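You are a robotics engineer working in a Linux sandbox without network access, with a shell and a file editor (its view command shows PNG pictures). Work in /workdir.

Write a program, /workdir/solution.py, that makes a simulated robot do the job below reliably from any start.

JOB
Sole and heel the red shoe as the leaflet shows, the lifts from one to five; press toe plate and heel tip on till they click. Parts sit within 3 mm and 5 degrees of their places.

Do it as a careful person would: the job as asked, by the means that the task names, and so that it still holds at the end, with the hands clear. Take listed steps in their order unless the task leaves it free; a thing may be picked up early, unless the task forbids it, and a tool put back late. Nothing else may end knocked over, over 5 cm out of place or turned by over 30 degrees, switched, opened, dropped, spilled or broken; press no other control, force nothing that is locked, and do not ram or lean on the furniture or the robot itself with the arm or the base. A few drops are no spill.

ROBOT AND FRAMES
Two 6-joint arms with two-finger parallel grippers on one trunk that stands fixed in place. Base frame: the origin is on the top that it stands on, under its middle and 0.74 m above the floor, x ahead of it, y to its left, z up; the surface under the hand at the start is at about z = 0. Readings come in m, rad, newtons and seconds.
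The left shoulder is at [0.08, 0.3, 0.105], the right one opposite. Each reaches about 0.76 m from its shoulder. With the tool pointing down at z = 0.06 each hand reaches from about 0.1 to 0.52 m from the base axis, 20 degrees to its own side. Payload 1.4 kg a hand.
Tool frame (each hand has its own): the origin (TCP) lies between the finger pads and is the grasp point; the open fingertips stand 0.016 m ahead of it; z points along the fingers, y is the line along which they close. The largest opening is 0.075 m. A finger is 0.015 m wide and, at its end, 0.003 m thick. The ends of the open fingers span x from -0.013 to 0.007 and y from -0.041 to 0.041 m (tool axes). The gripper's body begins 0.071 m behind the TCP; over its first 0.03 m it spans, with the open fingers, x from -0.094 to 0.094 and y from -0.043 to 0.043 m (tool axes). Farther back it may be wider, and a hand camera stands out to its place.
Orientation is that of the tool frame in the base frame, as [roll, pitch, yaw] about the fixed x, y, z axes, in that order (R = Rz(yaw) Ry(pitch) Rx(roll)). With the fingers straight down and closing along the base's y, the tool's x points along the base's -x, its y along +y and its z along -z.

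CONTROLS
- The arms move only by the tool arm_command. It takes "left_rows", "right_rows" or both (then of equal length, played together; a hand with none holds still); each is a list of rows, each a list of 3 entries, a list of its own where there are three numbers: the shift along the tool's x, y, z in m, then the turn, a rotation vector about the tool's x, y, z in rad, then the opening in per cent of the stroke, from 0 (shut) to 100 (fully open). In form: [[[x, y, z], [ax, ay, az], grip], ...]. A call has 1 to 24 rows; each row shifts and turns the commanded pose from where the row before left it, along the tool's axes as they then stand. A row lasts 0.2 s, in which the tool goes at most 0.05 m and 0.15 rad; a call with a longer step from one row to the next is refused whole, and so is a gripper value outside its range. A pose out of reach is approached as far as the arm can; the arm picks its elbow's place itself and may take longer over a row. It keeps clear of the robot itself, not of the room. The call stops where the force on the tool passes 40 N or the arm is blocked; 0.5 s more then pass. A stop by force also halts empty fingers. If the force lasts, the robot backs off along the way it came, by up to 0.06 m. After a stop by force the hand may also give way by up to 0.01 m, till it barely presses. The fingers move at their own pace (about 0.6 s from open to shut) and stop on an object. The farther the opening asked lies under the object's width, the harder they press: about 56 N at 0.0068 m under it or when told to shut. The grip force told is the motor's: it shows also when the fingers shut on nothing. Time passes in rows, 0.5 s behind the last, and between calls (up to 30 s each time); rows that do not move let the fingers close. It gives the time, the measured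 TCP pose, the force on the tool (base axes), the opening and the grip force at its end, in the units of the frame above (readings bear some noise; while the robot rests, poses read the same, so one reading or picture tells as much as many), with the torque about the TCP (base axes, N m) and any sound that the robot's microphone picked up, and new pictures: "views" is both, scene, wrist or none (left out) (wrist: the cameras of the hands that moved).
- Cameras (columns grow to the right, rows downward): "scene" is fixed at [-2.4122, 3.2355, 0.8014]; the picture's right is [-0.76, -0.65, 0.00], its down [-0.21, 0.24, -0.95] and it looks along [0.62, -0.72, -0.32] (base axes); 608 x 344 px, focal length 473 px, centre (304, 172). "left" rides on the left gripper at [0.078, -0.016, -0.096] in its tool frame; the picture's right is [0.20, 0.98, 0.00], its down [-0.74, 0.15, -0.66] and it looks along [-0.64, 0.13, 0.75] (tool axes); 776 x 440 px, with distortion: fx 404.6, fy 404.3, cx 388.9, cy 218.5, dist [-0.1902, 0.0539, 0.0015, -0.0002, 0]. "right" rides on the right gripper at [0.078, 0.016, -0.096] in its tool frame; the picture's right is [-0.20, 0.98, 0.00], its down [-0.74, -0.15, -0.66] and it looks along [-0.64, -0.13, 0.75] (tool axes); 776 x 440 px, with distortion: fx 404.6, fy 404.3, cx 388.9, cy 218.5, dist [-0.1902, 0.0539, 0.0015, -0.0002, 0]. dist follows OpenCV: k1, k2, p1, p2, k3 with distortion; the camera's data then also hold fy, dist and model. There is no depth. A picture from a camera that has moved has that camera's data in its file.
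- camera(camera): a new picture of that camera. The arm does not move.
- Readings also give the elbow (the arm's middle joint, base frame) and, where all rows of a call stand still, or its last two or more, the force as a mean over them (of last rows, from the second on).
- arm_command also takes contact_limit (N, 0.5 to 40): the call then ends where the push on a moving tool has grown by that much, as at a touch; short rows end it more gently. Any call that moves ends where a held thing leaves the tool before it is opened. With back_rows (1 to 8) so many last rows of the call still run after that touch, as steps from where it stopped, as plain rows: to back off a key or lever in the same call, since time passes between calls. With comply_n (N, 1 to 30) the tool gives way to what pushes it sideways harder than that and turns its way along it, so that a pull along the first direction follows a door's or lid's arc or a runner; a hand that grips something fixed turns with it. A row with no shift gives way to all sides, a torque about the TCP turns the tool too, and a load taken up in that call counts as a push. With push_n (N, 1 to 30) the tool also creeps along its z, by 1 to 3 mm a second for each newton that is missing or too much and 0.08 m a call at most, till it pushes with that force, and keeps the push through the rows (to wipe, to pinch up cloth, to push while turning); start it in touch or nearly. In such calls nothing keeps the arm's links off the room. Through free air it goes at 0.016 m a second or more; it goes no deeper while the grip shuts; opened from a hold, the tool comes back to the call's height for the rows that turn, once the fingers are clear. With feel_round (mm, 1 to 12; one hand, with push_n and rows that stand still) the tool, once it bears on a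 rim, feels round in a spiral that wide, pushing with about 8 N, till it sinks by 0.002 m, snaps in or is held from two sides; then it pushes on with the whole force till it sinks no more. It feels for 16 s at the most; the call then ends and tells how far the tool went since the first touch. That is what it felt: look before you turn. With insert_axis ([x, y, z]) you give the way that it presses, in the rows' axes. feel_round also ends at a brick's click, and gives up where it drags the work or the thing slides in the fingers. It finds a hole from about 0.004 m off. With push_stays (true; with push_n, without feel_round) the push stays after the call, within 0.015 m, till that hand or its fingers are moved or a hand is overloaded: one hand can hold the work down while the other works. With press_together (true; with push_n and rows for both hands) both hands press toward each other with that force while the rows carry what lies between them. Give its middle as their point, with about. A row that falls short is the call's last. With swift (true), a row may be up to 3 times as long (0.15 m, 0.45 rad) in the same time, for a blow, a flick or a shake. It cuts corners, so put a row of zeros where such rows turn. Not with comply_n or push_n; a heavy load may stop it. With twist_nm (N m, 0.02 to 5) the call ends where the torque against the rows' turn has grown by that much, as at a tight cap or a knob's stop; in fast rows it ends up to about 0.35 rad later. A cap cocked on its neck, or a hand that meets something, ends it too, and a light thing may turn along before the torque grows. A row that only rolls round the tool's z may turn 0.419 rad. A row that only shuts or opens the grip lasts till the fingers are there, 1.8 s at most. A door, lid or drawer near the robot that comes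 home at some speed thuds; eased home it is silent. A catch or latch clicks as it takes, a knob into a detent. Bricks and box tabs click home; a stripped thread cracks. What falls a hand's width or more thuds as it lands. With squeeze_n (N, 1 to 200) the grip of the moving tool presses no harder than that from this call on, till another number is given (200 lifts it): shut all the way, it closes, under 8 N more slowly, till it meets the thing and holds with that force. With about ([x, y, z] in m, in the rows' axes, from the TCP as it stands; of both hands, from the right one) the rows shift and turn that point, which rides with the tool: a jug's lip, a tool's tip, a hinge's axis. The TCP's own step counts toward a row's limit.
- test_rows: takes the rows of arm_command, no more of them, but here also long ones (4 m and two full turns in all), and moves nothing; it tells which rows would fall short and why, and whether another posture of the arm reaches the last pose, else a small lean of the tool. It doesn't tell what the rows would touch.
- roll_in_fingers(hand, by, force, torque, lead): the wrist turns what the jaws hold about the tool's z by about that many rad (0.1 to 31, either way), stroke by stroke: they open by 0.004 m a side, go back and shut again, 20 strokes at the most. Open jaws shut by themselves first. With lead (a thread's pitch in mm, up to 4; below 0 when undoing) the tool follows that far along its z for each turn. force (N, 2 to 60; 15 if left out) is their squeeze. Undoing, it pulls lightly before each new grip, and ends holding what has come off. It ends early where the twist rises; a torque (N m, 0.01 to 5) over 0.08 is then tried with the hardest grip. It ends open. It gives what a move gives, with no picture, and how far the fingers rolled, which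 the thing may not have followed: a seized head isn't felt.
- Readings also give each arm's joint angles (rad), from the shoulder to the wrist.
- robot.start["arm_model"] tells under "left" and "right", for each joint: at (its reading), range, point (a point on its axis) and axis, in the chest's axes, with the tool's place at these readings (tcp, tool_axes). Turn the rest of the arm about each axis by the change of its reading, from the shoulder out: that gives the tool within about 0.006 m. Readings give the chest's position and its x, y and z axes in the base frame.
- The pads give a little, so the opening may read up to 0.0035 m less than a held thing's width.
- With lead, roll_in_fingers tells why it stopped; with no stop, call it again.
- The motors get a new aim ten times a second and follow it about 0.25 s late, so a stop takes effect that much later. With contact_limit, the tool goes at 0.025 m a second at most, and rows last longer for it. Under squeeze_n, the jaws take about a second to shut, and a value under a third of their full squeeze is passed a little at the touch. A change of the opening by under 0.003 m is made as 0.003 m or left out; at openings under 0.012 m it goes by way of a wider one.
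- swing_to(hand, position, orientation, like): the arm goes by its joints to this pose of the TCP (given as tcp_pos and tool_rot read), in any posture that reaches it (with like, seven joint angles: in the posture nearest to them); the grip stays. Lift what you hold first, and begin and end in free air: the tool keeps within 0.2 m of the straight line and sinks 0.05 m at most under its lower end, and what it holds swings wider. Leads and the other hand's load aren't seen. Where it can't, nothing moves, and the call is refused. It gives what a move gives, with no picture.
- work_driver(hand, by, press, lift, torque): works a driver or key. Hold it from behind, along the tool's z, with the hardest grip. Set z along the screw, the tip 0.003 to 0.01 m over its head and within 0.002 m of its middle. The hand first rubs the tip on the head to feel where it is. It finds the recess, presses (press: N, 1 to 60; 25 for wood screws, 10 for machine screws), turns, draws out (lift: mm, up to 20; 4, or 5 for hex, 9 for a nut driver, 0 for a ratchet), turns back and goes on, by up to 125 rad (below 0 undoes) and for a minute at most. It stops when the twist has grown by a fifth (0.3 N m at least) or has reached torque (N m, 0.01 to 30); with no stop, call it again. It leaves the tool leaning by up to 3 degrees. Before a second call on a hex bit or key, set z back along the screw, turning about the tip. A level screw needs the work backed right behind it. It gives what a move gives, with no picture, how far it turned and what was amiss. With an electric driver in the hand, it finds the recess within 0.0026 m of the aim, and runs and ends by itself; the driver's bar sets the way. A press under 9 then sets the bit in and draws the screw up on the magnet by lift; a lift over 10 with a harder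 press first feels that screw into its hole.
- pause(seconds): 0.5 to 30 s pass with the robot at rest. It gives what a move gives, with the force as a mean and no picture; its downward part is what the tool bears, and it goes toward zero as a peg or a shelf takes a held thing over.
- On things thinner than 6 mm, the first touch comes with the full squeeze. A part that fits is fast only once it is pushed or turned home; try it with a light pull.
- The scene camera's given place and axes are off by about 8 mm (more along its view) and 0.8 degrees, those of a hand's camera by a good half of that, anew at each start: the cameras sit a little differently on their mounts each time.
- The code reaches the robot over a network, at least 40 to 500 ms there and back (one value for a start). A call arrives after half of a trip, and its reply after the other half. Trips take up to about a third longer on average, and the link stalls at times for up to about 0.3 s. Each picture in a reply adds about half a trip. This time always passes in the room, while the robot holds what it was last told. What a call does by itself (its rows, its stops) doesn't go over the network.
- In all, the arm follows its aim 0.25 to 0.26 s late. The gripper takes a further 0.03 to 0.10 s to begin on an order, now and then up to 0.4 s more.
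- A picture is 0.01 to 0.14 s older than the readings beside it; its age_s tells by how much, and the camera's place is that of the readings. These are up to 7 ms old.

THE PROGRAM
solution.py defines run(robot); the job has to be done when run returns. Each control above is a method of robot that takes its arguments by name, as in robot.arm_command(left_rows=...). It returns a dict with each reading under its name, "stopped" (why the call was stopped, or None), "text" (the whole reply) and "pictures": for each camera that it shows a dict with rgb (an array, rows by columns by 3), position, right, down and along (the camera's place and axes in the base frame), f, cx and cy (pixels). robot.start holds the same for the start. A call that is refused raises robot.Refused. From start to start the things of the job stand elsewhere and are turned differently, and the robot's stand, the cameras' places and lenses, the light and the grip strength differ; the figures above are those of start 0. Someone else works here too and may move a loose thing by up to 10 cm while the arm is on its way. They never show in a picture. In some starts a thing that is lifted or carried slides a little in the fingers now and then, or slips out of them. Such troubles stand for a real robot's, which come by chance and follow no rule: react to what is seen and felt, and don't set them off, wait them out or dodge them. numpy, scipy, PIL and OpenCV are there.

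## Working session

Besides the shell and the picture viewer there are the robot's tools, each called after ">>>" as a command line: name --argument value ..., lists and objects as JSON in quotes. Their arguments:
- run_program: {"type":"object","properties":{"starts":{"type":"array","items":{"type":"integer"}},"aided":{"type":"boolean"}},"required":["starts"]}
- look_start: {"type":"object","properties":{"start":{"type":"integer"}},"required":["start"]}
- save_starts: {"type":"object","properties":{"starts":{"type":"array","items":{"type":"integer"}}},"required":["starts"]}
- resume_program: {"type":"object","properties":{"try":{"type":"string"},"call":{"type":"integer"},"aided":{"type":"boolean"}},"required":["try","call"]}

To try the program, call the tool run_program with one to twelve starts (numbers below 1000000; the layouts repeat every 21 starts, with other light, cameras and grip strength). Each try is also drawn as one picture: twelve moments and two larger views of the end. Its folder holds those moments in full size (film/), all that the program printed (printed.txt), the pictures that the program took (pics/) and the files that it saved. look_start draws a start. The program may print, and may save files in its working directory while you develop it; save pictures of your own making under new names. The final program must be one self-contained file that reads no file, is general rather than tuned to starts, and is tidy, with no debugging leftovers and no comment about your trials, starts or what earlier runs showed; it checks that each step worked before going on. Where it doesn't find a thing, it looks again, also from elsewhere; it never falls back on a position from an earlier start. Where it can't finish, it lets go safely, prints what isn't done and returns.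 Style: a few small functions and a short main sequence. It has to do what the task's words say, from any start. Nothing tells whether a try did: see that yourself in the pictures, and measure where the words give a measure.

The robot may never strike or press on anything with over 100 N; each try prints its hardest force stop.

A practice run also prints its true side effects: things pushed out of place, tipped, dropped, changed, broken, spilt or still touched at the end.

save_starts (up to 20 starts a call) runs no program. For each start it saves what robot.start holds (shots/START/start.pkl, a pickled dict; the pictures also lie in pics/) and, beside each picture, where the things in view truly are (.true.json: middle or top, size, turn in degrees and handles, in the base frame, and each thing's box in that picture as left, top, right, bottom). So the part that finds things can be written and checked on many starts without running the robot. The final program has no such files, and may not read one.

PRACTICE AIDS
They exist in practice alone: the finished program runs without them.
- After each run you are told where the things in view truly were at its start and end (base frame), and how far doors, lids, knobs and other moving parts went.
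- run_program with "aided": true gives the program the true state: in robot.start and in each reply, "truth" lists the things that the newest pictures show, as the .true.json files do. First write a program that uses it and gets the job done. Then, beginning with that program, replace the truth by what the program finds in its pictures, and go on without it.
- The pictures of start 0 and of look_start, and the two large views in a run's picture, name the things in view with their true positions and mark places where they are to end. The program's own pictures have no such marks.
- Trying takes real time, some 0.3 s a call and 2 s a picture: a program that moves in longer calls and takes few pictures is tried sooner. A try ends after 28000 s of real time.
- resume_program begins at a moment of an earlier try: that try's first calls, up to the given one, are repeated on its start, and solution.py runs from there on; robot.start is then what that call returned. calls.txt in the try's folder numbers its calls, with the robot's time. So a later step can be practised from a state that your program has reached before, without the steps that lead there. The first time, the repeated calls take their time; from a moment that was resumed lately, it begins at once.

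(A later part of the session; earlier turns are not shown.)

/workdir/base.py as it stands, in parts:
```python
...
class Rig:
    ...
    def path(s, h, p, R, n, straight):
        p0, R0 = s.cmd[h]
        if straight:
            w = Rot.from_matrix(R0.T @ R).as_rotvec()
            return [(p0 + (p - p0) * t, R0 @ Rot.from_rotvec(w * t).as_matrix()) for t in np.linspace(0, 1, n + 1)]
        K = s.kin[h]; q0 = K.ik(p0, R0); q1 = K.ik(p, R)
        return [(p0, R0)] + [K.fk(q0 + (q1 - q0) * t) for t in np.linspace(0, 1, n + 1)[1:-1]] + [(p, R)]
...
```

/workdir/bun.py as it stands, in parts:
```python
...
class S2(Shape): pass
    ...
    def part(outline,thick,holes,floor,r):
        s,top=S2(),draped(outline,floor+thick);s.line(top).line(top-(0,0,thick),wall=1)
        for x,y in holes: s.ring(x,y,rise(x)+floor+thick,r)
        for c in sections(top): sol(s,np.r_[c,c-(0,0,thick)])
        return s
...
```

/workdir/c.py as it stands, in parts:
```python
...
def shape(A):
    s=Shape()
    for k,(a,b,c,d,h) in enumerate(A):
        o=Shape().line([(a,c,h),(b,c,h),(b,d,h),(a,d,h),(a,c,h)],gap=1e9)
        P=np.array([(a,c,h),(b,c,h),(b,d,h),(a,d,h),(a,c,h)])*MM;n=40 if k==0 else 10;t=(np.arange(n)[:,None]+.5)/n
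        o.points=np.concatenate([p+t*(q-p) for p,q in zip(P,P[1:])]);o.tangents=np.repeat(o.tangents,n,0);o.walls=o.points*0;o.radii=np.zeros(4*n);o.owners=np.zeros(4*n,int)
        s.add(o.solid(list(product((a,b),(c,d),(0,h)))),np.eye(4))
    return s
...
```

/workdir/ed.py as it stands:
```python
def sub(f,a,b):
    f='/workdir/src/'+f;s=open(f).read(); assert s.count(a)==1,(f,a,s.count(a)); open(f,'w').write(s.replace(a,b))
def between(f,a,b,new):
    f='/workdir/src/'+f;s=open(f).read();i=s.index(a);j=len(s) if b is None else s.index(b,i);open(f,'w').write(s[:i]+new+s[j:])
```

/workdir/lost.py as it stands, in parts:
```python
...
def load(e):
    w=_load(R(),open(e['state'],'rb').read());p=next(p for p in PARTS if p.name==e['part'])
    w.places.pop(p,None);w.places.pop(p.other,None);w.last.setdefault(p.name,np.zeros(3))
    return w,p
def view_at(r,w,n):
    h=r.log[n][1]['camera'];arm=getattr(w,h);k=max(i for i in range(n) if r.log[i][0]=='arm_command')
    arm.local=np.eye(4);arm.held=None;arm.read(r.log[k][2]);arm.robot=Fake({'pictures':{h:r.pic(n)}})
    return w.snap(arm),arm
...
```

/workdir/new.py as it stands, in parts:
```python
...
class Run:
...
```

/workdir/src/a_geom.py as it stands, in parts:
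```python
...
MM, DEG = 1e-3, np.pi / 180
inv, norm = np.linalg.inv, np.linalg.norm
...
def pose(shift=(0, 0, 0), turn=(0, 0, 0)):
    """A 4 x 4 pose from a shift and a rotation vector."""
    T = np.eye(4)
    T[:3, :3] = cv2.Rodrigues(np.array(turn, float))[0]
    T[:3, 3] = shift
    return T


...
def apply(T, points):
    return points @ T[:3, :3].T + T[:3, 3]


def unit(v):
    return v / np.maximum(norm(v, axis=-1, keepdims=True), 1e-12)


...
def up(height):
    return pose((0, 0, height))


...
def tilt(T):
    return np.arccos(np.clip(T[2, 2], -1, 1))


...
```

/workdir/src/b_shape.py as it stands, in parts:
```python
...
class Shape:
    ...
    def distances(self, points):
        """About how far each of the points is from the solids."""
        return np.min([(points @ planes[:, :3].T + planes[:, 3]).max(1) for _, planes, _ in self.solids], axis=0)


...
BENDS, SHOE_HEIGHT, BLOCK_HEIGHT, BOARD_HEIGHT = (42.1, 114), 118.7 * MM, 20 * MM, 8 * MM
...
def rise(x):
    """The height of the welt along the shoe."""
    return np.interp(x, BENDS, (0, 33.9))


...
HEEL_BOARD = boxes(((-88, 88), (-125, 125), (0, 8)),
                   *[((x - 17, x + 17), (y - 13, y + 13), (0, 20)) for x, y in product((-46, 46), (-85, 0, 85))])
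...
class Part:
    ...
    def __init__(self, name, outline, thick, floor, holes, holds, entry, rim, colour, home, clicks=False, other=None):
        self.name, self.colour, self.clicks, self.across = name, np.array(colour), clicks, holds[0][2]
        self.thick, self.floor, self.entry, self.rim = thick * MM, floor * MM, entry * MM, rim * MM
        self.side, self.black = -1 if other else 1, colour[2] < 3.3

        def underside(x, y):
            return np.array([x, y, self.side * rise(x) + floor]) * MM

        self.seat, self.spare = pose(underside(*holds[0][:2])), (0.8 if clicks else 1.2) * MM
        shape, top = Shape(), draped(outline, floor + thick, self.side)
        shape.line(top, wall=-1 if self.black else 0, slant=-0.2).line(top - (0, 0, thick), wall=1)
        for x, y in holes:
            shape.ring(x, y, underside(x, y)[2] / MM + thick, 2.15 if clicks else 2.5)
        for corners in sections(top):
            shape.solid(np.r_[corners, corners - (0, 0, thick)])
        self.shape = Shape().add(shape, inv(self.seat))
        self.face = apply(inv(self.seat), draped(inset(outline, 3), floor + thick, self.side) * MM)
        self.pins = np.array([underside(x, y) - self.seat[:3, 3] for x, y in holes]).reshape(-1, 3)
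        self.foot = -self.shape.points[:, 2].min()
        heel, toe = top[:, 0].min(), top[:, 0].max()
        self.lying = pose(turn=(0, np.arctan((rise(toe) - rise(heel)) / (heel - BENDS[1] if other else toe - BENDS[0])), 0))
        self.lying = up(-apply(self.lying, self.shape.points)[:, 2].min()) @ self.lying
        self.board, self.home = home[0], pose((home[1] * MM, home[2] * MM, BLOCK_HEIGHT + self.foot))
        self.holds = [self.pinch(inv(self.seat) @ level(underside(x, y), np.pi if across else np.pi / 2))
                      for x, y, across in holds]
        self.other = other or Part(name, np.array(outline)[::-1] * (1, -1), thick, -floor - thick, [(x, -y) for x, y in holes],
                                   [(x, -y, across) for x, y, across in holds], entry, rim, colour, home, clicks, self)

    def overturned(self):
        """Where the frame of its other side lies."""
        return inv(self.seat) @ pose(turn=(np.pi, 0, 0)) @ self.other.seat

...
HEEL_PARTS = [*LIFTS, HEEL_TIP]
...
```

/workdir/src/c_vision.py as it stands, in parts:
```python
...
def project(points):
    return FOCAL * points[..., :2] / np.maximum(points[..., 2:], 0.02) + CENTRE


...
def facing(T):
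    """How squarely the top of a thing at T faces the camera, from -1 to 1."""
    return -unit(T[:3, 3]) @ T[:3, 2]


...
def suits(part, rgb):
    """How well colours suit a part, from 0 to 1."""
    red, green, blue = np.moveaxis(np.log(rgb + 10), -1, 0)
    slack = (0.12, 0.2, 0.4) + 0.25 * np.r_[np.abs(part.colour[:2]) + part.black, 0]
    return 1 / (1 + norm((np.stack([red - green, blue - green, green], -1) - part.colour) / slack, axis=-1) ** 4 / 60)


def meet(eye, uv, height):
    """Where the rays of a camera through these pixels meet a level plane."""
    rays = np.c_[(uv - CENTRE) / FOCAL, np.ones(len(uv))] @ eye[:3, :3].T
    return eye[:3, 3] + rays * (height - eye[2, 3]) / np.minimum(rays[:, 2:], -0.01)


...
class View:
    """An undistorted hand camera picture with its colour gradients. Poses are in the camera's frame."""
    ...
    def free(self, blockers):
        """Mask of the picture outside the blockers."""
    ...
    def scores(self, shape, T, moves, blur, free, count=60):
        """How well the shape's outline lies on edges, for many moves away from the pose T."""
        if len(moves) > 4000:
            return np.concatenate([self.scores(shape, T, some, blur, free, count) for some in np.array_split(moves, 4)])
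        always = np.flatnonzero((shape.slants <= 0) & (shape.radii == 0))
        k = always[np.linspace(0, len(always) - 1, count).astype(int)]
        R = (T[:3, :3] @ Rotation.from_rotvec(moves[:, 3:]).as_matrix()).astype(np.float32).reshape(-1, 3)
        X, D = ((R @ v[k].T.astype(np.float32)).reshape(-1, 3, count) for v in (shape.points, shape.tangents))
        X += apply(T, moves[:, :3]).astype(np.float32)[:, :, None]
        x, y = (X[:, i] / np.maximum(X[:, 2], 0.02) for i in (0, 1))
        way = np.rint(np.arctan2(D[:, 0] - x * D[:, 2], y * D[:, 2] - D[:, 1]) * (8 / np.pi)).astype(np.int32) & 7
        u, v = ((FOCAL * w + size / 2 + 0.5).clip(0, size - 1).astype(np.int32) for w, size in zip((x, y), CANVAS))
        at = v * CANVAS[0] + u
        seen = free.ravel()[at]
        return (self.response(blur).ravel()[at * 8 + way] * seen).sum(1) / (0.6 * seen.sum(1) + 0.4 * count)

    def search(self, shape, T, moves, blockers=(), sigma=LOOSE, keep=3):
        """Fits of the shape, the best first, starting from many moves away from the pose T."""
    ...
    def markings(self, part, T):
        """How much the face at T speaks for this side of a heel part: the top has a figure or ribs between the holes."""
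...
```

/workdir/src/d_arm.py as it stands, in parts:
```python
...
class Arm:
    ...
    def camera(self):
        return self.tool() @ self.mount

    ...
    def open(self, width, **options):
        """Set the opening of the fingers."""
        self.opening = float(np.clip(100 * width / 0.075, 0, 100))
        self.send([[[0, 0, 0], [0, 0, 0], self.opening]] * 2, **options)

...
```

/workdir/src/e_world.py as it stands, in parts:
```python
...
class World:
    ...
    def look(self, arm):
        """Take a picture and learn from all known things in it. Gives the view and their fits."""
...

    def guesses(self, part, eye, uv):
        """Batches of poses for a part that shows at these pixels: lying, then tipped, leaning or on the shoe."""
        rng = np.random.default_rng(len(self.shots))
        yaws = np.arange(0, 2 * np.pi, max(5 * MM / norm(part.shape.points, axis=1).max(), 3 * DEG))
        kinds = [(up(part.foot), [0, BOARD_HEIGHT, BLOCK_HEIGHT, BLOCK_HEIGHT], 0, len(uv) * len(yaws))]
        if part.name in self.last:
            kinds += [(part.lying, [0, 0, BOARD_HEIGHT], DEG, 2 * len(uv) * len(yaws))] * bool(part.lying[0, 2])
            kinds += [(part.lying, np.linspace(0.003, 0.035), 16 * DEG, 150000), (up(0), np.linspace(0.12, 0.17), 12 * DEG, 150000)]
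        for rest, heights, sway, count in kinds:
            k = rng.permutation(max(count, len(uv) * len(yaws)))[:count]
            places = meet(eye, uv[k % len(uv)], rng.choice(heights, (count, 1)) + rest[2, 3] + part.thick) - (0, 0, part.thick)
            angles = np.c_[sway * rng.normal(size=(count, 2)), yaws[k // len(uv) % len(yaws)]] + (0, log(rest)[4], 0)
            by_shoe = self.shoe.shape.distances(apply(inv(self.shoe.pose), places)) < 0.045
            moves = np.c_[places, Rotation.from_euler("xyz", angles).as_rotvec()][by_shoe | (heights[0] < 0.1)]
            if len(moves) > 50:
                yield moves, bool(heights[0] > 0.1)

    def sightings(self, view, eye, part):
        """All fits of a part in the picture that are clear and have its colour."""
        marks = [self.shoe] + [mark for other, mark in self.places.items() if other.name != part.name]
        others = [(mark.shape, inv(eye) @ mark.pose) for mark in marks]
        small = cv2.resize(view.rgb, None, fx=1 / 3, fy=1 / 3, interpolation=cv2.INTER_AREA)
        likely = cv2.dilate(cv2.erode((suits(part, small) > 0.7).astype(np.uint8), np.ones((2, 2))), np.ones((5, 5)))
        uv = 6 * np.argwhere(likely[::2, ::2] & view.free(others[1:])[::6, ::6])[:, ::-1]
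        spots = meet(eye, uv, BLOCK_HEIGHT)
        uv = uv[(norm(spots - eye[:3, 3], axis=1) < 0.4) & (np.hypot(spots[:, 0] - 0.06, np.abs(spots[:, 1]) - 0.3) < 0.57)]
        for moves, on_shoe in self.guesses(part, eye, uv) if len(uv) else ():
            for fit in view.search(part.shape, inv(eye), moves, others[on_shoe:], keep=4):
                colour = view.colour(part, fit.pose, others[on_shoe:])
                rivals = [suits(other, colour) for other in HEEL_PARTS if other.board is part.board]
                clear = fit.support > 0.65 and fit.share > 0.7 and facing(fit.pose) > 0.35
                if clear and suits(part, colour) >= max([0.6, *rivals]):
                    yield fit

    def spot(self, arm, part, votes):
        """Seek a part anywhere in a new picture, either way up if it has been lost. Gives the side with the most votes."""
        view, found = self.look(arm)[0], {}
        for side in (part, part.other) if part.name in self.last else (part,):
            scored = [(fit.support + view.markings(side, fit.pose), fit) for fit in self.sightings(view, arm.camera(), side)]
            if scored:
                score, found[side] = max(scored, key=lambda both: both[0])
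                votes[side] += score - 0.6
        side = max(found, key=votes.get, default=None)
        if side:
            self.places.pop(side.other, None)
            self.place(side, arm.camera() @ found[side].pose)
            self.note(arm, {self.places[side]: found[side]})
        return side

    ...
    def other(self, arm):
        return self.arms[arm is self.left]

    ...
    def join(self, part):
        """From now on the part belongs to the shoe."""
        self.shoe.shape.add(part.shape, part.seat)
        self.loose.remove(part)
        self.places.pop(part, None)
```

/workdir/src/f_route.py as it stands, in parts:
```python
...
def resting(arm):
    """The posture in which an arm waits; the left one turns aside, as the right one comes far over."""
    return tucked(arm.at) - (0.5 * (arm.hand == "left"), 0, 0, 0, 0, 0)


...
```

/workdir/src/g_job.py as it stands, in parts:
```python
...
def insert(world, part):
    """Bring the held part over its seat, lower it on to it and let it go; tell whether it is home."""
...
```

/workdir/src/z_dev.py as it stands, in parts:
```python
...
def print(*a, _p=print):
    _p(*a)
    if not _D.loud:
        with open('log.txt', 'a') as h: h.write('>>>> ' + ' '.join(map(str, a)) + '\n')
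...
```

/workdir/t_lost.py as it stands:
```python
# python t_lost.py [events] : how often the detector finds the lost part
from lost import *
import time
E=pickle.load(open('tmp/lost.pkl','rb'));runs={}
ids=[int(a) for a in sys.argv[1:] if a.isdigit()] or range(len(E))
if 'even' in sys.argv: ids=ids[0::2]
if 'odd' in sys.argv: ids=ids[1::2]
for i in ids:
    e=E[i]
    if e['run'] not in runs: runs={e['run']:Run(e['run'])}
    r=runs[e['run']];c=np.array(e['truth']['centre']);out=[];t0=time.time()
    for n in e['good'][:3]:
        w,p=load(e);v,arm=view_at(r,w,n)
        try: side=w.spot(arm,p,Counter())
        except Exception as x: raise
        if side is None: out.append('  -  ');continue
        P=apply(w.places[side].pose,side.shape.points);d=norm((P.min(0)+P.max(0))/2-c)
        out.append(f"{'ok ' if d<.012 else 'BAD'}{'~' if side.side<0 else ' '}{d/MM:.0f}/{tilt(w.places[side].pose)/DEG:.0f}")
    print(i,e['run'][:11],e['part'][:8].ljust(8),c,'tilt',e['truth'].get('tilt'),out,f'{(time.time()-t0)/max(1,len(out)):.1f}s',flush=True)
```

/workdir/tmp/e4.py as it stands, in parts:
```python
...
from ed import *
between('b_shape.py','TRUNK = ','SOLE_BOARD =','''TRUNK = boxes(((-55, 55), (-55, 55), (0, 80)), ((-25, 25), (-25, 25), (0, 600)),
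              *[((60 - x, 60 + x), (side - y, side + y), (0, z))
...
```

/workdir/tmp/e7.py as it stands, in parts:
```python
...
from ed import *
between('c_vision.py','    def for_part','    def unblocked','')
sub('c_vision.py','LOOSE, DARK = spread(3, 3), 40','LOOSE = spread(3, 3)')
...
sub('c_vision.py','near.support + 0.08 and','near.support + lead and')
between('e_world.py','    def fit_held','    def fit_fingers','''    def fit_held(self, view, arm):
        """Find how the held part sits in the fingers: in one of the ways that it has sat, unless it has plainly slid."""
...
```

View /workdir/tmp/a.jpg

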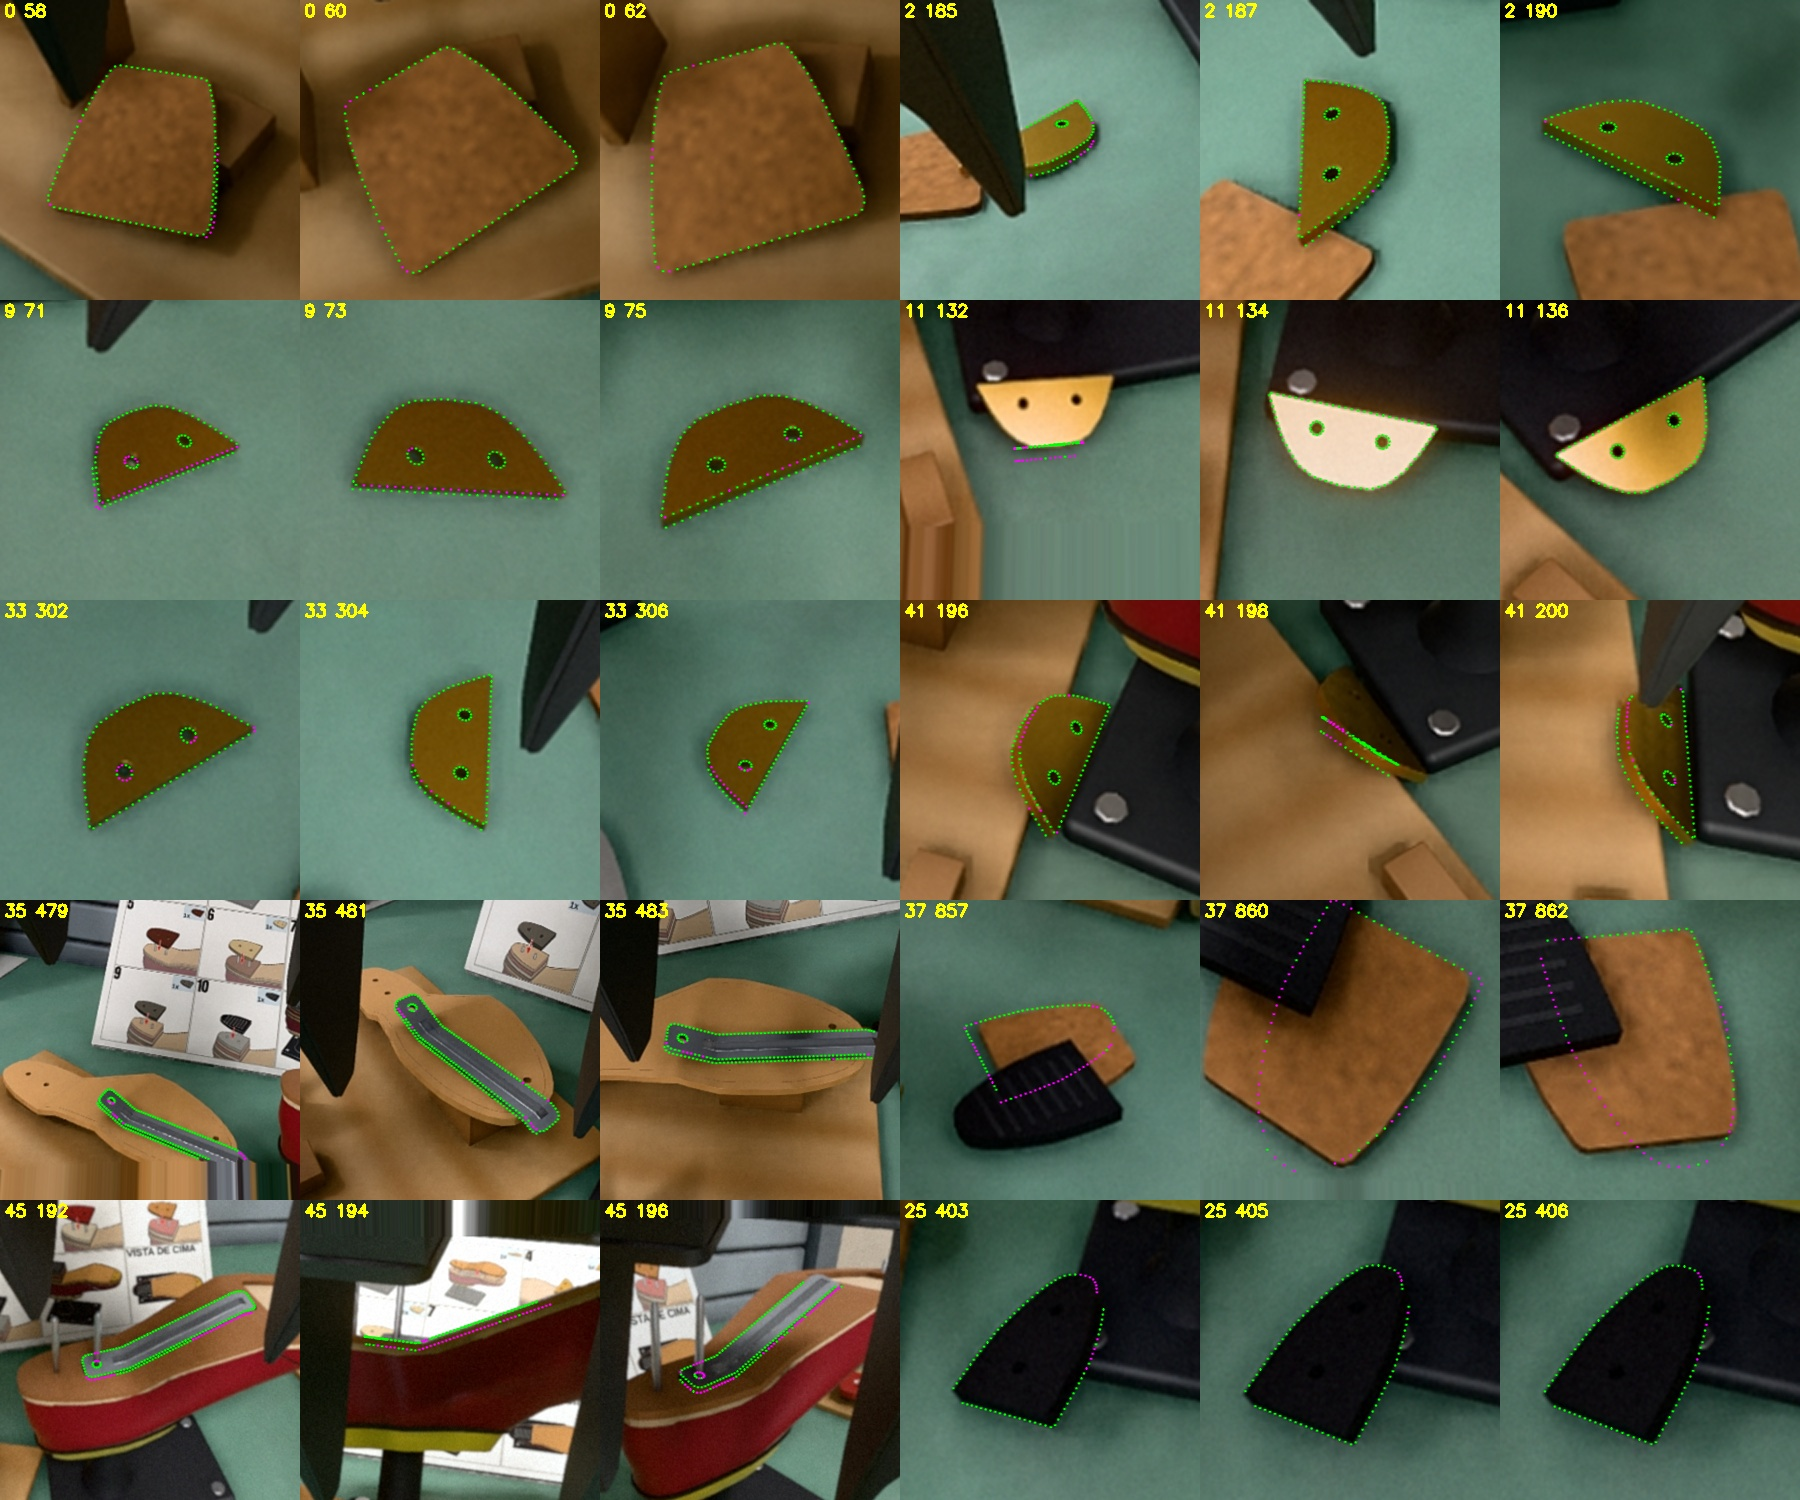

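```bash
cd /workdir; cat > t_dbg.py <<'E'
from lost import *
E=pickle.load(open('tmp/lost.pkl','rb'));runs={};ims=[]
for i in map(int,sys.argv[1:]):
    e=E[i];r=Run(e['run']);c=np.array(e['truth']['centre']);t=e['truth'].get('tilt') or 0
    for n in e['good'][:2]:
        w,p=load(e);view,arm=view_at(r,w,n);view=w.look(arm)[0];eye=arm.camera();part=p.other if t>90 else p
        marks = [w.shoe] + [mark for other, mark in w.places.items() if other.name != part.name]
        others = [(mark.shape, inv(eye) @ mark.pose) for mark in marks]
        small = cv2.resize(view.rgb, None, fx=1 / 3, fy=1 / 3, interpolation=cv2.INTER_AREA)
        likely = cv2.dilate(cv2.erode((suits(part, small) > 0.7).astype(np.uint8), np.ones((2, 2))), np.ones((5, 5)))
        uv = 6 * np.argwhere(likely[::2, ::2] & view.free(others[1:])[::6, ::6])[:, ::-1]
        spots = meet(eye, uv, BLOCK_HEIGHT)
        uv = uv[(norm(spots - eye[:3, 3], axis=1) < 0.4) & (np.hypot(spots[:, 0] - 0.06, np.abs(spots[:, 1]) - 0.3) < 0.57)]
        im=view.rgb.astype(np.uint8)[:,:,::-1].copy();im[~view.free(others)]//=2
        for u in uv: cv2.circle(im,tuple(map(int,u)),1,(255,255,0),-1)
        print(i,n,len(uv),[q.name for q in w.places])
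        for moves,on in w.guesses(part,eye,uv):
            for f in view.search(part.shape, inv(eye), moves, others[on:], keep=4):
                P=apply(f.pose,part.shape.points[::2])
                for u in project(P): cv2.circle(im,tuple(map(int,u)),1,(0,0,255),-1)
                print('   ',len(moves),on,f'{f.support:.2f}/{f.share:.2f}',(eye@f.pose)[:3,3],round(tilt(eye@f.pose)/DEG))
        ims.append(im[::-1,::-1])
cv2.imwrite('tmp/a.jpg',np.vstack([np.hstack(ims[i:i+2]) for i in range(0,len(ims),2)]))
E
OMP_NUM_THREADS=1 python t_dbg.py 33 0 41 | cut -c1-150 | awk 'NR<=26 || /^[0-9]/'
```

```text
33 302 2670 ['lift 1', 'lift 2', 'lift 3', 'lift 4', 'heel tip', 'shank', 'sole', 'cork filler', 'lift 5']
    101460 False 0.45/0.89 [ 0.31 -0.17  0.01] 2
    101460 False 0.43/0.84 [ 0.23 -0.1  -0.  ] 1
    101460 False 0.39/1.02 [ 0.31 -0.17  0.01] 1
    101460 False 0.36/1.16 [ 0.31 -0.18  0.01] 0
    150000 False 0.95/1.30 [ 0.28 -0.06  0.01] 46
    150000 False 0.94/1.23 [0.27 0.24 0.01] 53
    150000 False 0.87/1.43 [ 0.24 -0.05  0.02] 46
    150000 False 0.87/1.27 [ 0.24 -0.04  0.03] 46
33 304 1193 ['lift 1', 'lift 2', 'lift 3', 'lift 4', 'heel tip', 'shank', 'sole', 'cork filler', 'lift 5']
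    45334 False 0.32/0.80 [ 0.24 -0.06  0.01] 0
    45334 False 0.28/1.01 [ 0.36 -0.05  0.01] 2
    45334 False 0.24/1.13 [ 0.25 -0.07 -0.  ] 4
    45334 False 0.24/1.00 [ 0.25 -0.08 -0.01] 1
    150000 False 0.95/1.28 [ 0.27 -0.02  0.04] 35
    150000 False 0.91/1.28 [ 0.28 -0.03  0.02] 35
    150000 False 0.88/1.28 [ 0.26 -0.04  0.02] 35
    150000 False 0.77/1.45 [ 0.27 -0.06  0.01] 35
    26169 True 0.74/1.17 [0.27 0.2  0.14] 38
    26169 True 0.72/1.17 [0.3  0.2  0.12] 38
    26169 True 0.71/1.16 [0.29 0.2  0.13] 38
    26169 True 0.48/1.13 [0.3  0.2  0.12] 37
0 58 2082 ['lift 1', 'lift 2', 'lift 3', 'lift 4', 'lift 5', 'heel tip', 'shank', 'sole', 'toe plate']
    95772 False 0.61/1.30 [0.26 0.37 0.01] 3
    95772 False 0.57/1.30 [0.26 0.36 0.02] 1
    95772 False 0.46/1.28 [0.26 0.37 0.01] 3
0 60 2782 ['lift 1', 'lift 2', 'lift 3', 'lift 4', 'lift 5', 'heel tip', 'shank', 'sole', 'toe plate']
41 196 3102 ['lift 1', 'lift 2', 'lift 3', 'lift 4', 'lift 5', 'heel tip']
41 198 3674 ['lift 1', 'lift 2', 'lift 3', 'lift 4', 'lift 5', 'heel tip']
```

View /workdir/tmp/a.jpg

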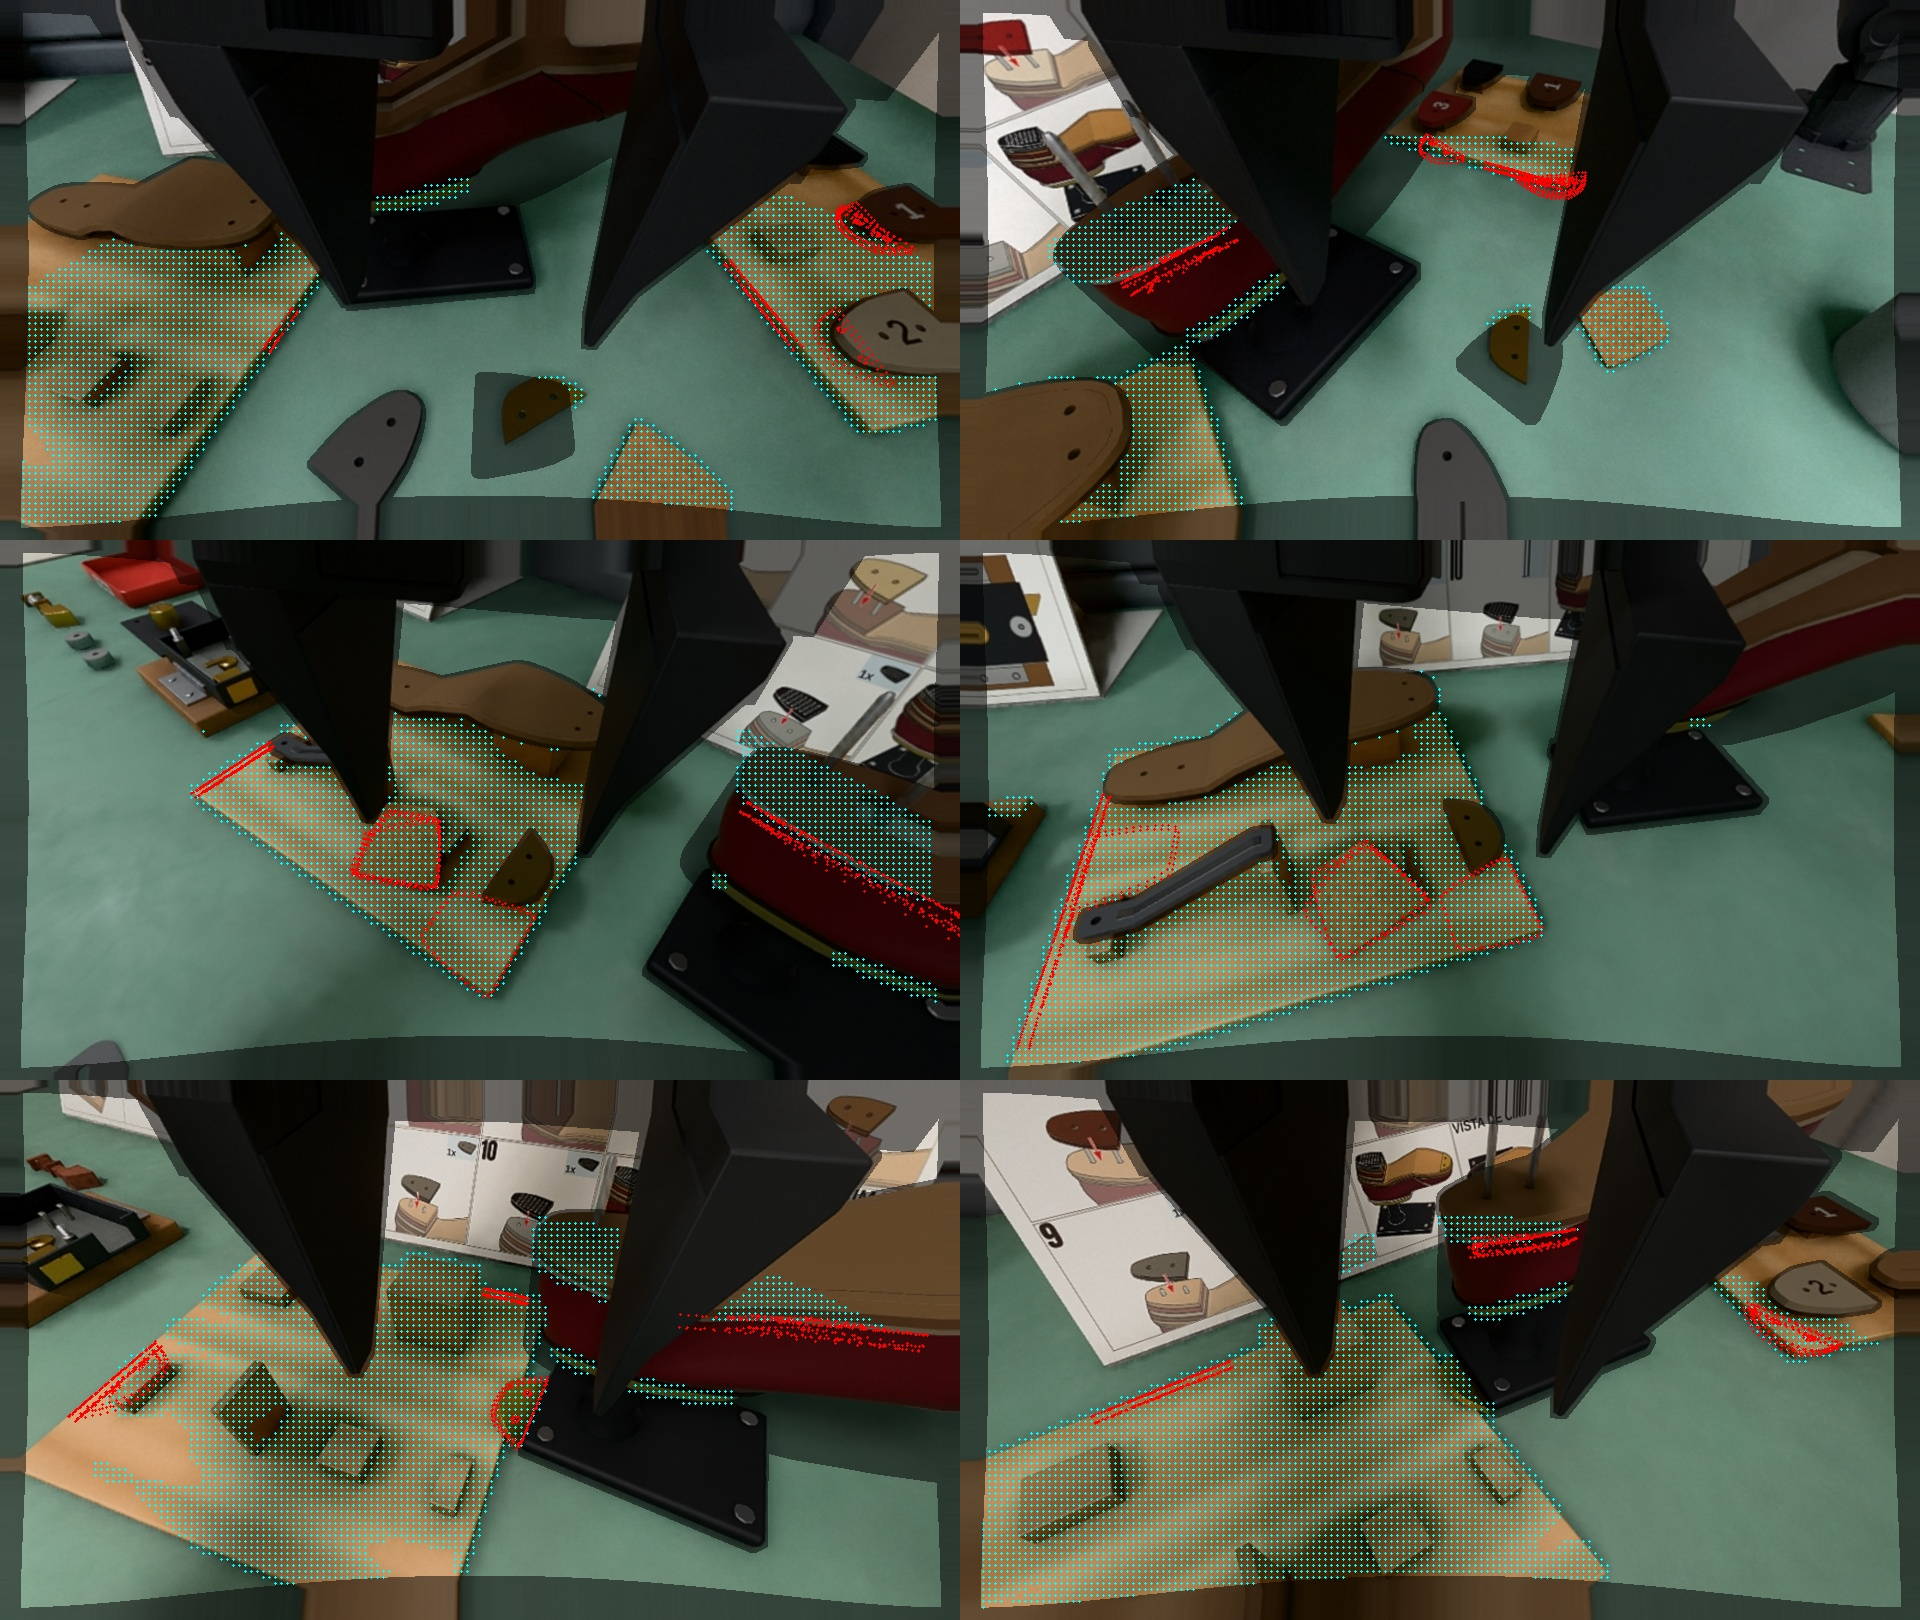

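```bash
cd /workdir; cat > tmp/e1.py <<'E'
import sys;sys.path.insert(0,'/workdir')
from ed import *
between('e_world.py','    def guesses(self','    def spot(self','''    def guesses(self, part, eye, uv):
        """Batches of poses for a part that shows at these pixels: lying, then tipped, on edge or on the shoe."""
        rng = np.random.default_rng(len(self.shots))
        yaws = np.arange(0, 2 * np.pi, max(5 * MM / norm(part.shape.points, axis=1).max(), 3 * DEG))
        grid = len(uv) * len(yaws)
        kinds = [(up(part.foot), [0, BOARD_HEIGHT, BLOCK_HEIGHT, BLOCK_HEIGHT], 0, grid)]
        if part.name in self.last:
            kinds += [(part.lying, [0, 0, BOARD_HEIGHT], DEG, 2 * grid)] * bool(part.lying[0, 2])
            kinds += [(part.lying, 0.003 + np.linspace(0, 0.25) ** 2, 16 * DEG, 3 * grid),
                      (up(0), np.linspace(0.12, 0.18), 16 * DEG, 3 * grid)]
            kinds += [(T, [0, 0, BOARD_HEIGHT], 3 * DEG, grid) for T in part.standing]
        for rest, heights, sway, count in kinds:
            k = rng.permutation(count)[:400000]
            places = meet(eye, uv[k % len(uv)], rng.choice(heights, (len(k), 1)) + rest[2, 3] + part.thick) - (0, 0, part.thick)
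            turns = Rotation.from_euler("xyz", np.c_[sway * rng.normal(size=(len(k), 2)), yaws[k // len(uv) % len(yaws)]])
            turns, sight = turns * Rotation.from_matrix(rest[:3, :3]), eye[:3, 3] - places
            likely = (norm(sight, axis=1) < 0.4) & ((turns.apply([0, 0, 1]) * unit(sight)).sum(1) > 0.4)
            likely &= (places[:, 0] > 0.03) & (np.hypot(places[:, 0] - 0.06, np.abs(places[:, 1]) - 0.3) < 0.57)
            if heights[0] > 0.1:
                likely &= self.shoe.shape.distances(apply(inv(self.shoe.pose), places)) < 0.05
            if likely.sum() > 50:
                yield np.c_[places, turns.as_rotvec()][likely], bool(heights[0] > 0.1)

    def sightings(self, view, eye, part, known):
        """All fits of a part in the picture that are clear, have its colour and are none of the known heel parts."""
        others = [(self.shoe.shape, inv(eye) @ self.shoe.pose)]
        others += [(other.shape, known[mark].pose) for other, mark in self.places.items() if mark in known
                   and known[mark].support > 0.65 and other.name != part.name and other.board is part.board is HEEL_BOARD]
        small = cv2.resize(view.rgb, None, fx=1 / 3, fy=1 / 3, interpolation=cv2.INTER_AREA)
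        likely = cv2.dilate(cv2.erode((suits(part, small) > 0.7).astype(np.uint8), np.ones((2, 2))), np.ones((5, 5)))
        uv = 6 * np.argwhere(likely[::2, ::2] & view.free(others[1:])[::6, ::6])[:, ::-1]
        for moves, on_shoe in self.guesses(part, eye, uv) if len(uv) else ():
            for fit in view.search(part.shape, inv(eye), moves, others[on_shoe:], keep=4):
                colour = view.colour(part, fit.pose, others[on_shoe:])
                rivals = [suits(other, colour) for other in HEEL_PARTS if other.board is part.board]
                clear = fit.support > 0.65 and fit.share > 0.7 and facing(fit.pose) > 0.35
                if clear and suits(part, colour) >= max([0.6, *rivals]):
                    yield fit

''')
sub('e_world.py','''        view, found = self.look(arm)[0], {}
        for side in (part, part.other) if part.name in self.last else (part,):
            scored = [(fit.support + view.markings(side, fit.pose), fit) for fit in self.sightings(view, arm.camera(), side)]
''','''        (view, known), found = self.look(arm), {}
        for side in (part, part.other) if part.name in self.last else (part,):
            scored = [(fit.support + view.markings(side, fit.pose), fit)
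                      for fit in self.sightings(view, arm.camera(), side, known)]
''')
sub('b_shape.py','''        self.lying = pose(turn=(0, np.arctan((rise(toe) - rise(heel)) / (heel - BENDS[1] if other else toe - BENDS[0])), 0))
        self.lying = up(-apply(self.lying, self.shape.points)[:, 2].min()) @ self.lying
''','''        self.lying = self.resting(0, np.arctan((rise(toe) - rise(heel)) / (heel - BENDS[1] if other else toe - BENDS[0])))
        self.standing = [self.resting(x * DEG, y * DEG) for x, y in edges]
''')
sub('b_shape.py','''    def overturned(self):''','''    def resting(self, roll, pitch):
        """Its pose on the table when it is tipped by these angles."""
        T = pose(turn=(roll, pitch, 0))
        return up(-apply(T, self.shape.points)[:, 2].min()) @ T

    def overturned(self):''')
sub('b_shape.py','''        self.standing = [self.resting(x * DEG, y * DEG) for x, y in edges]
''','''        ways = [(-90, 0), (90, 0)] if heel < BENDS[0] < toe else [(0, 90 if heel < 0 else -90)]
        self.standing = [self.resting(*np.array(way) * DEG) for way in ways]
''')
sub('c_vision.py','''np.array_split(moves, 4)''','''np.array_split(moves, 4)''')
E
python tmp/e1.py
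cat > runl.sh <<'E'
#!/bin/bash
export OMP_NUM_THREADS=1; cd /workdir
python t_lost.py "$@" even > tmp/l0.txt 2>&1 &
python t_lost.py "$@" odd > tmp/l1.txt 2>&1; wait; sort -n tmp/l0.txt tmp/l1.txt | cut -c1-150
E
chmod +x runl.sh; sed -i 's/d<.012/d<.016/' t_lost.py; ./runl.sh 0 2 7 9 11 18 20 25 29 33 35 36 38 41 45 24
```

```text
0 029_start32 cork fil [0.26 0.36 0.02] tilt 162 ['  -  ', '  -  ', '  -  '] 6.9s
2 029_start32 toe plat [0.23 0.1  0.  ] tilt 175 ['ok ~9/0', 'ok ~10/0', 'ok ~8/5'] 3.7s
7 029_start32 heel tip [0.2  0.02 0.  ] tilt 0 ['ok  10/0', 'ok  11/0', 'ok  11/0'] 1.9s
9 029_start36 toe plat [0.23 0.13 0.  ] tilt 0 ['  -  ', '  -  ', 'ok  7/0'] 6.0s
11 029_start36 toe plat [0.29 0.19 0.01] tilt 150 ['  -  ', '  -  ', '  -  '] 6.1s
18 029_start36 shank    [0.27 0.43 0.02] tilt 90 ['BAD~18/86', '  -  ', '  -  '] 12.3s
20 029_start36 sole     [0.34 0.09 0.16] tilt 9 ['  -  ', '  -  '] 12.3s
24 029_start37 lift 5   [0.23 0.15 0.  ] tilt 0 ['  -  ', 'ok  4/0', 'ok  4/0'] 3.5s
25 029_start37 heel tip [0.3  0.22 0.01] tilt 157 ['ok ~4/23', 'ok ~5/22', 'ok ~6/23'] 2.2s
29 029_start38 cork fil [0.13 0.01 0.  ] tilt 180 ['  -  ', 'ok ~13/0', 'ok ~14/0'] 3.9s
33 029_start38 toe plat [0.22 0.1  0.  ] tilt 180 ['BAD~17/0', 'ok ~14/0', 'BAD~17/0'] 5.0s
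35 029_start38 shank    [0.34 0.3  0.06] tilt 25 ['ok  8/24', 'BAD 98/13', 'ok  7/23'] 11.9s
36 029_start38 lift 2   [ 0.17 -0.1   0.02] tilt 90 ['  -  ', '  -  ', '  -  '] 3.9s
38 029_start38 heel tip [0.06 0.14 0.  ] tilt 0 ['  -  ', 'ok  14/0', 'ok  13/0'] 3.6s
41 030_start57 toe plat [0.32 0.23 0.01] tilt 146 ['  -  ', '  -  ', '  -  '] 7.1s
45 030_start59 shank    [0.34 0.14 0.14] tilt 14 ['ok  10/15', 'BAD~191/84', '  -  '] 12.0s
```

```bash
cd /workdir; cat > t_dbg.py <<'E'
from lost import *
E=pickle.load(open('tmp/lost.pkl','rb'));runs={};ims=[]
_s=View.search
for a in sys.argv[1:]:
    i,k=map(int,a.split(':'));e=E[i];r=Run(e['run']);c=np.array(e['truth']['centre']);t=e['truth'].get('tilt') or 0
    n=e['good'][k]
    w,p=load(e);view,arm=view_at(r,w,n);view,known=w.look(arm);eye=arm.camera();part=p.other if t>90 else p
    im=view.rgb.astype(np.uint8)[:,:,::-1].copy();print(i,n,c)
    cols=[(0,0,255),(255,0,255),(255,255,0),(0,255,255),(255,0,0),(255,255,255)]
    def s2(v,shape,T,moves,B=(),**kw):
        fs=_s(v,shape,T,moves,B,**kw);col=cols.pop(0)
        for f in fs:
            for u in project(apply(f.pose,shape.points[::2])): cv2.circle(im,tuple(map(int,u)),1,col,-1)
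        print('   ',len(moves),' | '.join(f"{f.support:.2f}/{f.share:.1f} d{norm((eye@f.pose)[:3,3]-c)/MM:.0f} t{tilt(eye@f.pose)/DEG:.0f} c{suits(part,v.colour(part,f.pose,B)):.2f}" for f in fs))
        return fs
    View.search=s2;list(w.sightings(view,eye,part,known));View.search=_s
    ims.append(im[::-1,::-1])
ims+=[0*ims[0]]*(len(ims)%2)
cv2.imwrite('tmp/a.jpg',np.vstack([np.hstack(ims[i:i+2]) for i in range(0,len(ims),2)]))
E
OMP_NUM_THREADS=1 python t_dbg.py 0:1 11:2 41:0 36:0 9:1 20:0 | cut -c1-170
```

```text
0 60 [0.26 0.36 0.02]
    152588 0.38/1.4 d189 t2 c0.96 | 0.36/1.4 d204 t1 c0.96 | 0.36/1.4 d197 t1 c0.96 | 0.35/1.4 d213 t1 c0.96
    318532 0.72/1.4 d98 t49 c0.92 | 0.70/1.5 d90 t49 c0.90 | 0.69/1.4 d84 t49 c0.91 | 0.61/1.3 d129 t38 c0.99
    4289 0.46/0.8 d296 t46 c1.00 | 0.45/0.9 d337 t38 c1.00 | 0.44/0.7 d258 t40 c1.00 | 0.43/1.0 d314 t42 c1.00
    40471 0.71/1.4 d80 t110 c0.97 | 0.70/1.4 d94 t110 c0.96 | 0.41/1.2 d72 t76 c1.00 | 0.39/1.4 d121 t119 c0.66
11 136 [0.29 0.19 0.01]
    115574 0.61/1.0 d5 t3 c0.93 | 0.60/1.3 d6 t5 c0.91 | 0.56/1.3 d11 t3 c0.91 | 0.41/1.3 d191 t1 c0.55
    322738 0.76/1.3 d187 t47 c0.92 | 0.72/1.3 d189 t47 c0.93 | 0.67/1.4 d184 t47 c0.94 | 0.58/1.3 d184 t37 c0.69
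    14734 0.77/0.9 d143 t45 c0.76 | 0.62/1.1 d133 t37 c0.69 | 0.40/1.4 d134 t41 c0.24 | 0.34/1.1 d125 t40 c0.26
    27611 0.83/1.3 d73 t105 c0.85 | 0.83/1.3 d90 t105 c0.85 | 0.76/1.3 d42 t105 c0.85 | 0.76/1.3 d36 t105 c0.83
41 196 [0.32 0.23 0.01]
    116040 0.51/1.1 d7 t2 c1.00 | 0.41/1.1 d9 t1 c1.00 | 0.33/1.3 d237 t2 c0.74 | 0.32/0.8 d152 t1 c0.51
    302786 0.79/1.3 d307 t29 c0.34 | 0.79/1.3 d284 t29 c0.34 | 0.79/1.3 d279 t29 c0.29 | 0.74/1.4 d291 t29 c0.36
    44180 0.50/0.8 d168 t35 c0.86 | 0.47/1.0 d168 t35 c0.86 | 0.47/0.9 d185 t42 c0.86 | 0.41/1.2 d143 t31 c0.87
    28993 0.74/1.3 d84 t128 c0.85 | 0.40/1.3 d214 t120 c0.87 | 0.38/1.3 d128 t109 c0.91 | 0.32/1.3 d100 t115 c0.93
36 706 [ 0.17 -0.1   0.02]
    23026 0.45/1.3 d125 t4 c0.62 | 0.42/1.3 d155 t5 c0.55 | 0.36/1.3 d141 t2 c0.73 | 0.36/1.4 d130 t3 c0.72
    73608 0.78/1.3 d164 t53 c0.96 | 0.72/1.0 d234 t29 c0.98 | 0.57/1.4 d180 t53 c0.92 | 0.39/1.4 d211 t25 c0.19
    6700 0.75/1.3 d33 t106 c0.27 | 0.58/1.3 d19 t106 c0.75 | 0.56/1.3 d13 t106 c0.77 | 0.38/1.3 d14 t106 c0.21
9 73 [0.23 0.13 0.  ]
    97097 0.65/1.3 d5 t3 c0.95 | 0.64/1.3 d8 t2 c0.95 | 0.61/1.3 d13 t4 c0.96 | 0.36/1.3 d315 t1 c0.56
    268948 0.81/1.4 d136 t52 c0.95 | 0.76/1.3 d228 t39 c0.92 | 0.74/1.4 d391 t29 c0.34 | 0.52/1.3 d302 t42 c0.53
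    10382 0.74/0.9 d136 t39 c0.71 | 0.73/0.9 d140 t39 c0.71 | 0.44/1.2 d146 t27 c0.87 | 0.43/1.0 d149 t25 c0.83
    25969 0.77/1.3 d306 t107 c0.75 | 0.74/1.4 d281 t107 c0.76 | 0.69/1.4 d123 t107 c0.85 | 0.69/1.4 d127 t107 c0.84
20 1293 [0.34 0.09 0.16]
    3953 0.28/0.9 d257 t2 c0.61 | 0.23/0.8 d280 t0 c0.74 | 0.22/0.8 d238 t4 c0.89 | 0.22/0.7 d256 t2 c0.30
    155 0.34/0.3 d241 t17 c0.36 | 0.34/0.3 d234 t14 c0.79 | 0.38/0.2 d226 t11 c0.81 | 0.35/0.2 d224 t7 c0.87
    8445 0.24/1.1 d239 t43 c0.91 | 0.23/1.1 d289 t18 c0.51 | 0.22/1.0 d266 t22 c0.55 | 0.36/0.3 d234 t55 c0.36
    42268 0.42/1.3 d30 t10 c1.00 | 0.41/1.3 d42 t8 c0.99 | 0.38/1.3 d48 t9 c0.99 | 0.34/1.3 d47 t14 c1.00
    3559 0.31/0.8 d240 t92 c0.30 | 0.31/0.8 d255 t91 c0.33 | 0.30/0.8 d256 t89 c0.34 | 0.29/0.8 d244 t91 c0.34
    5036 0.30/0.8 d288 t89 c0.55 | 0.27/0.8 d285 t91 c0.62 | 0.26/0.6 d271 t75 c0.37 | 0.23/0.8 d305 t85 c0.43
```

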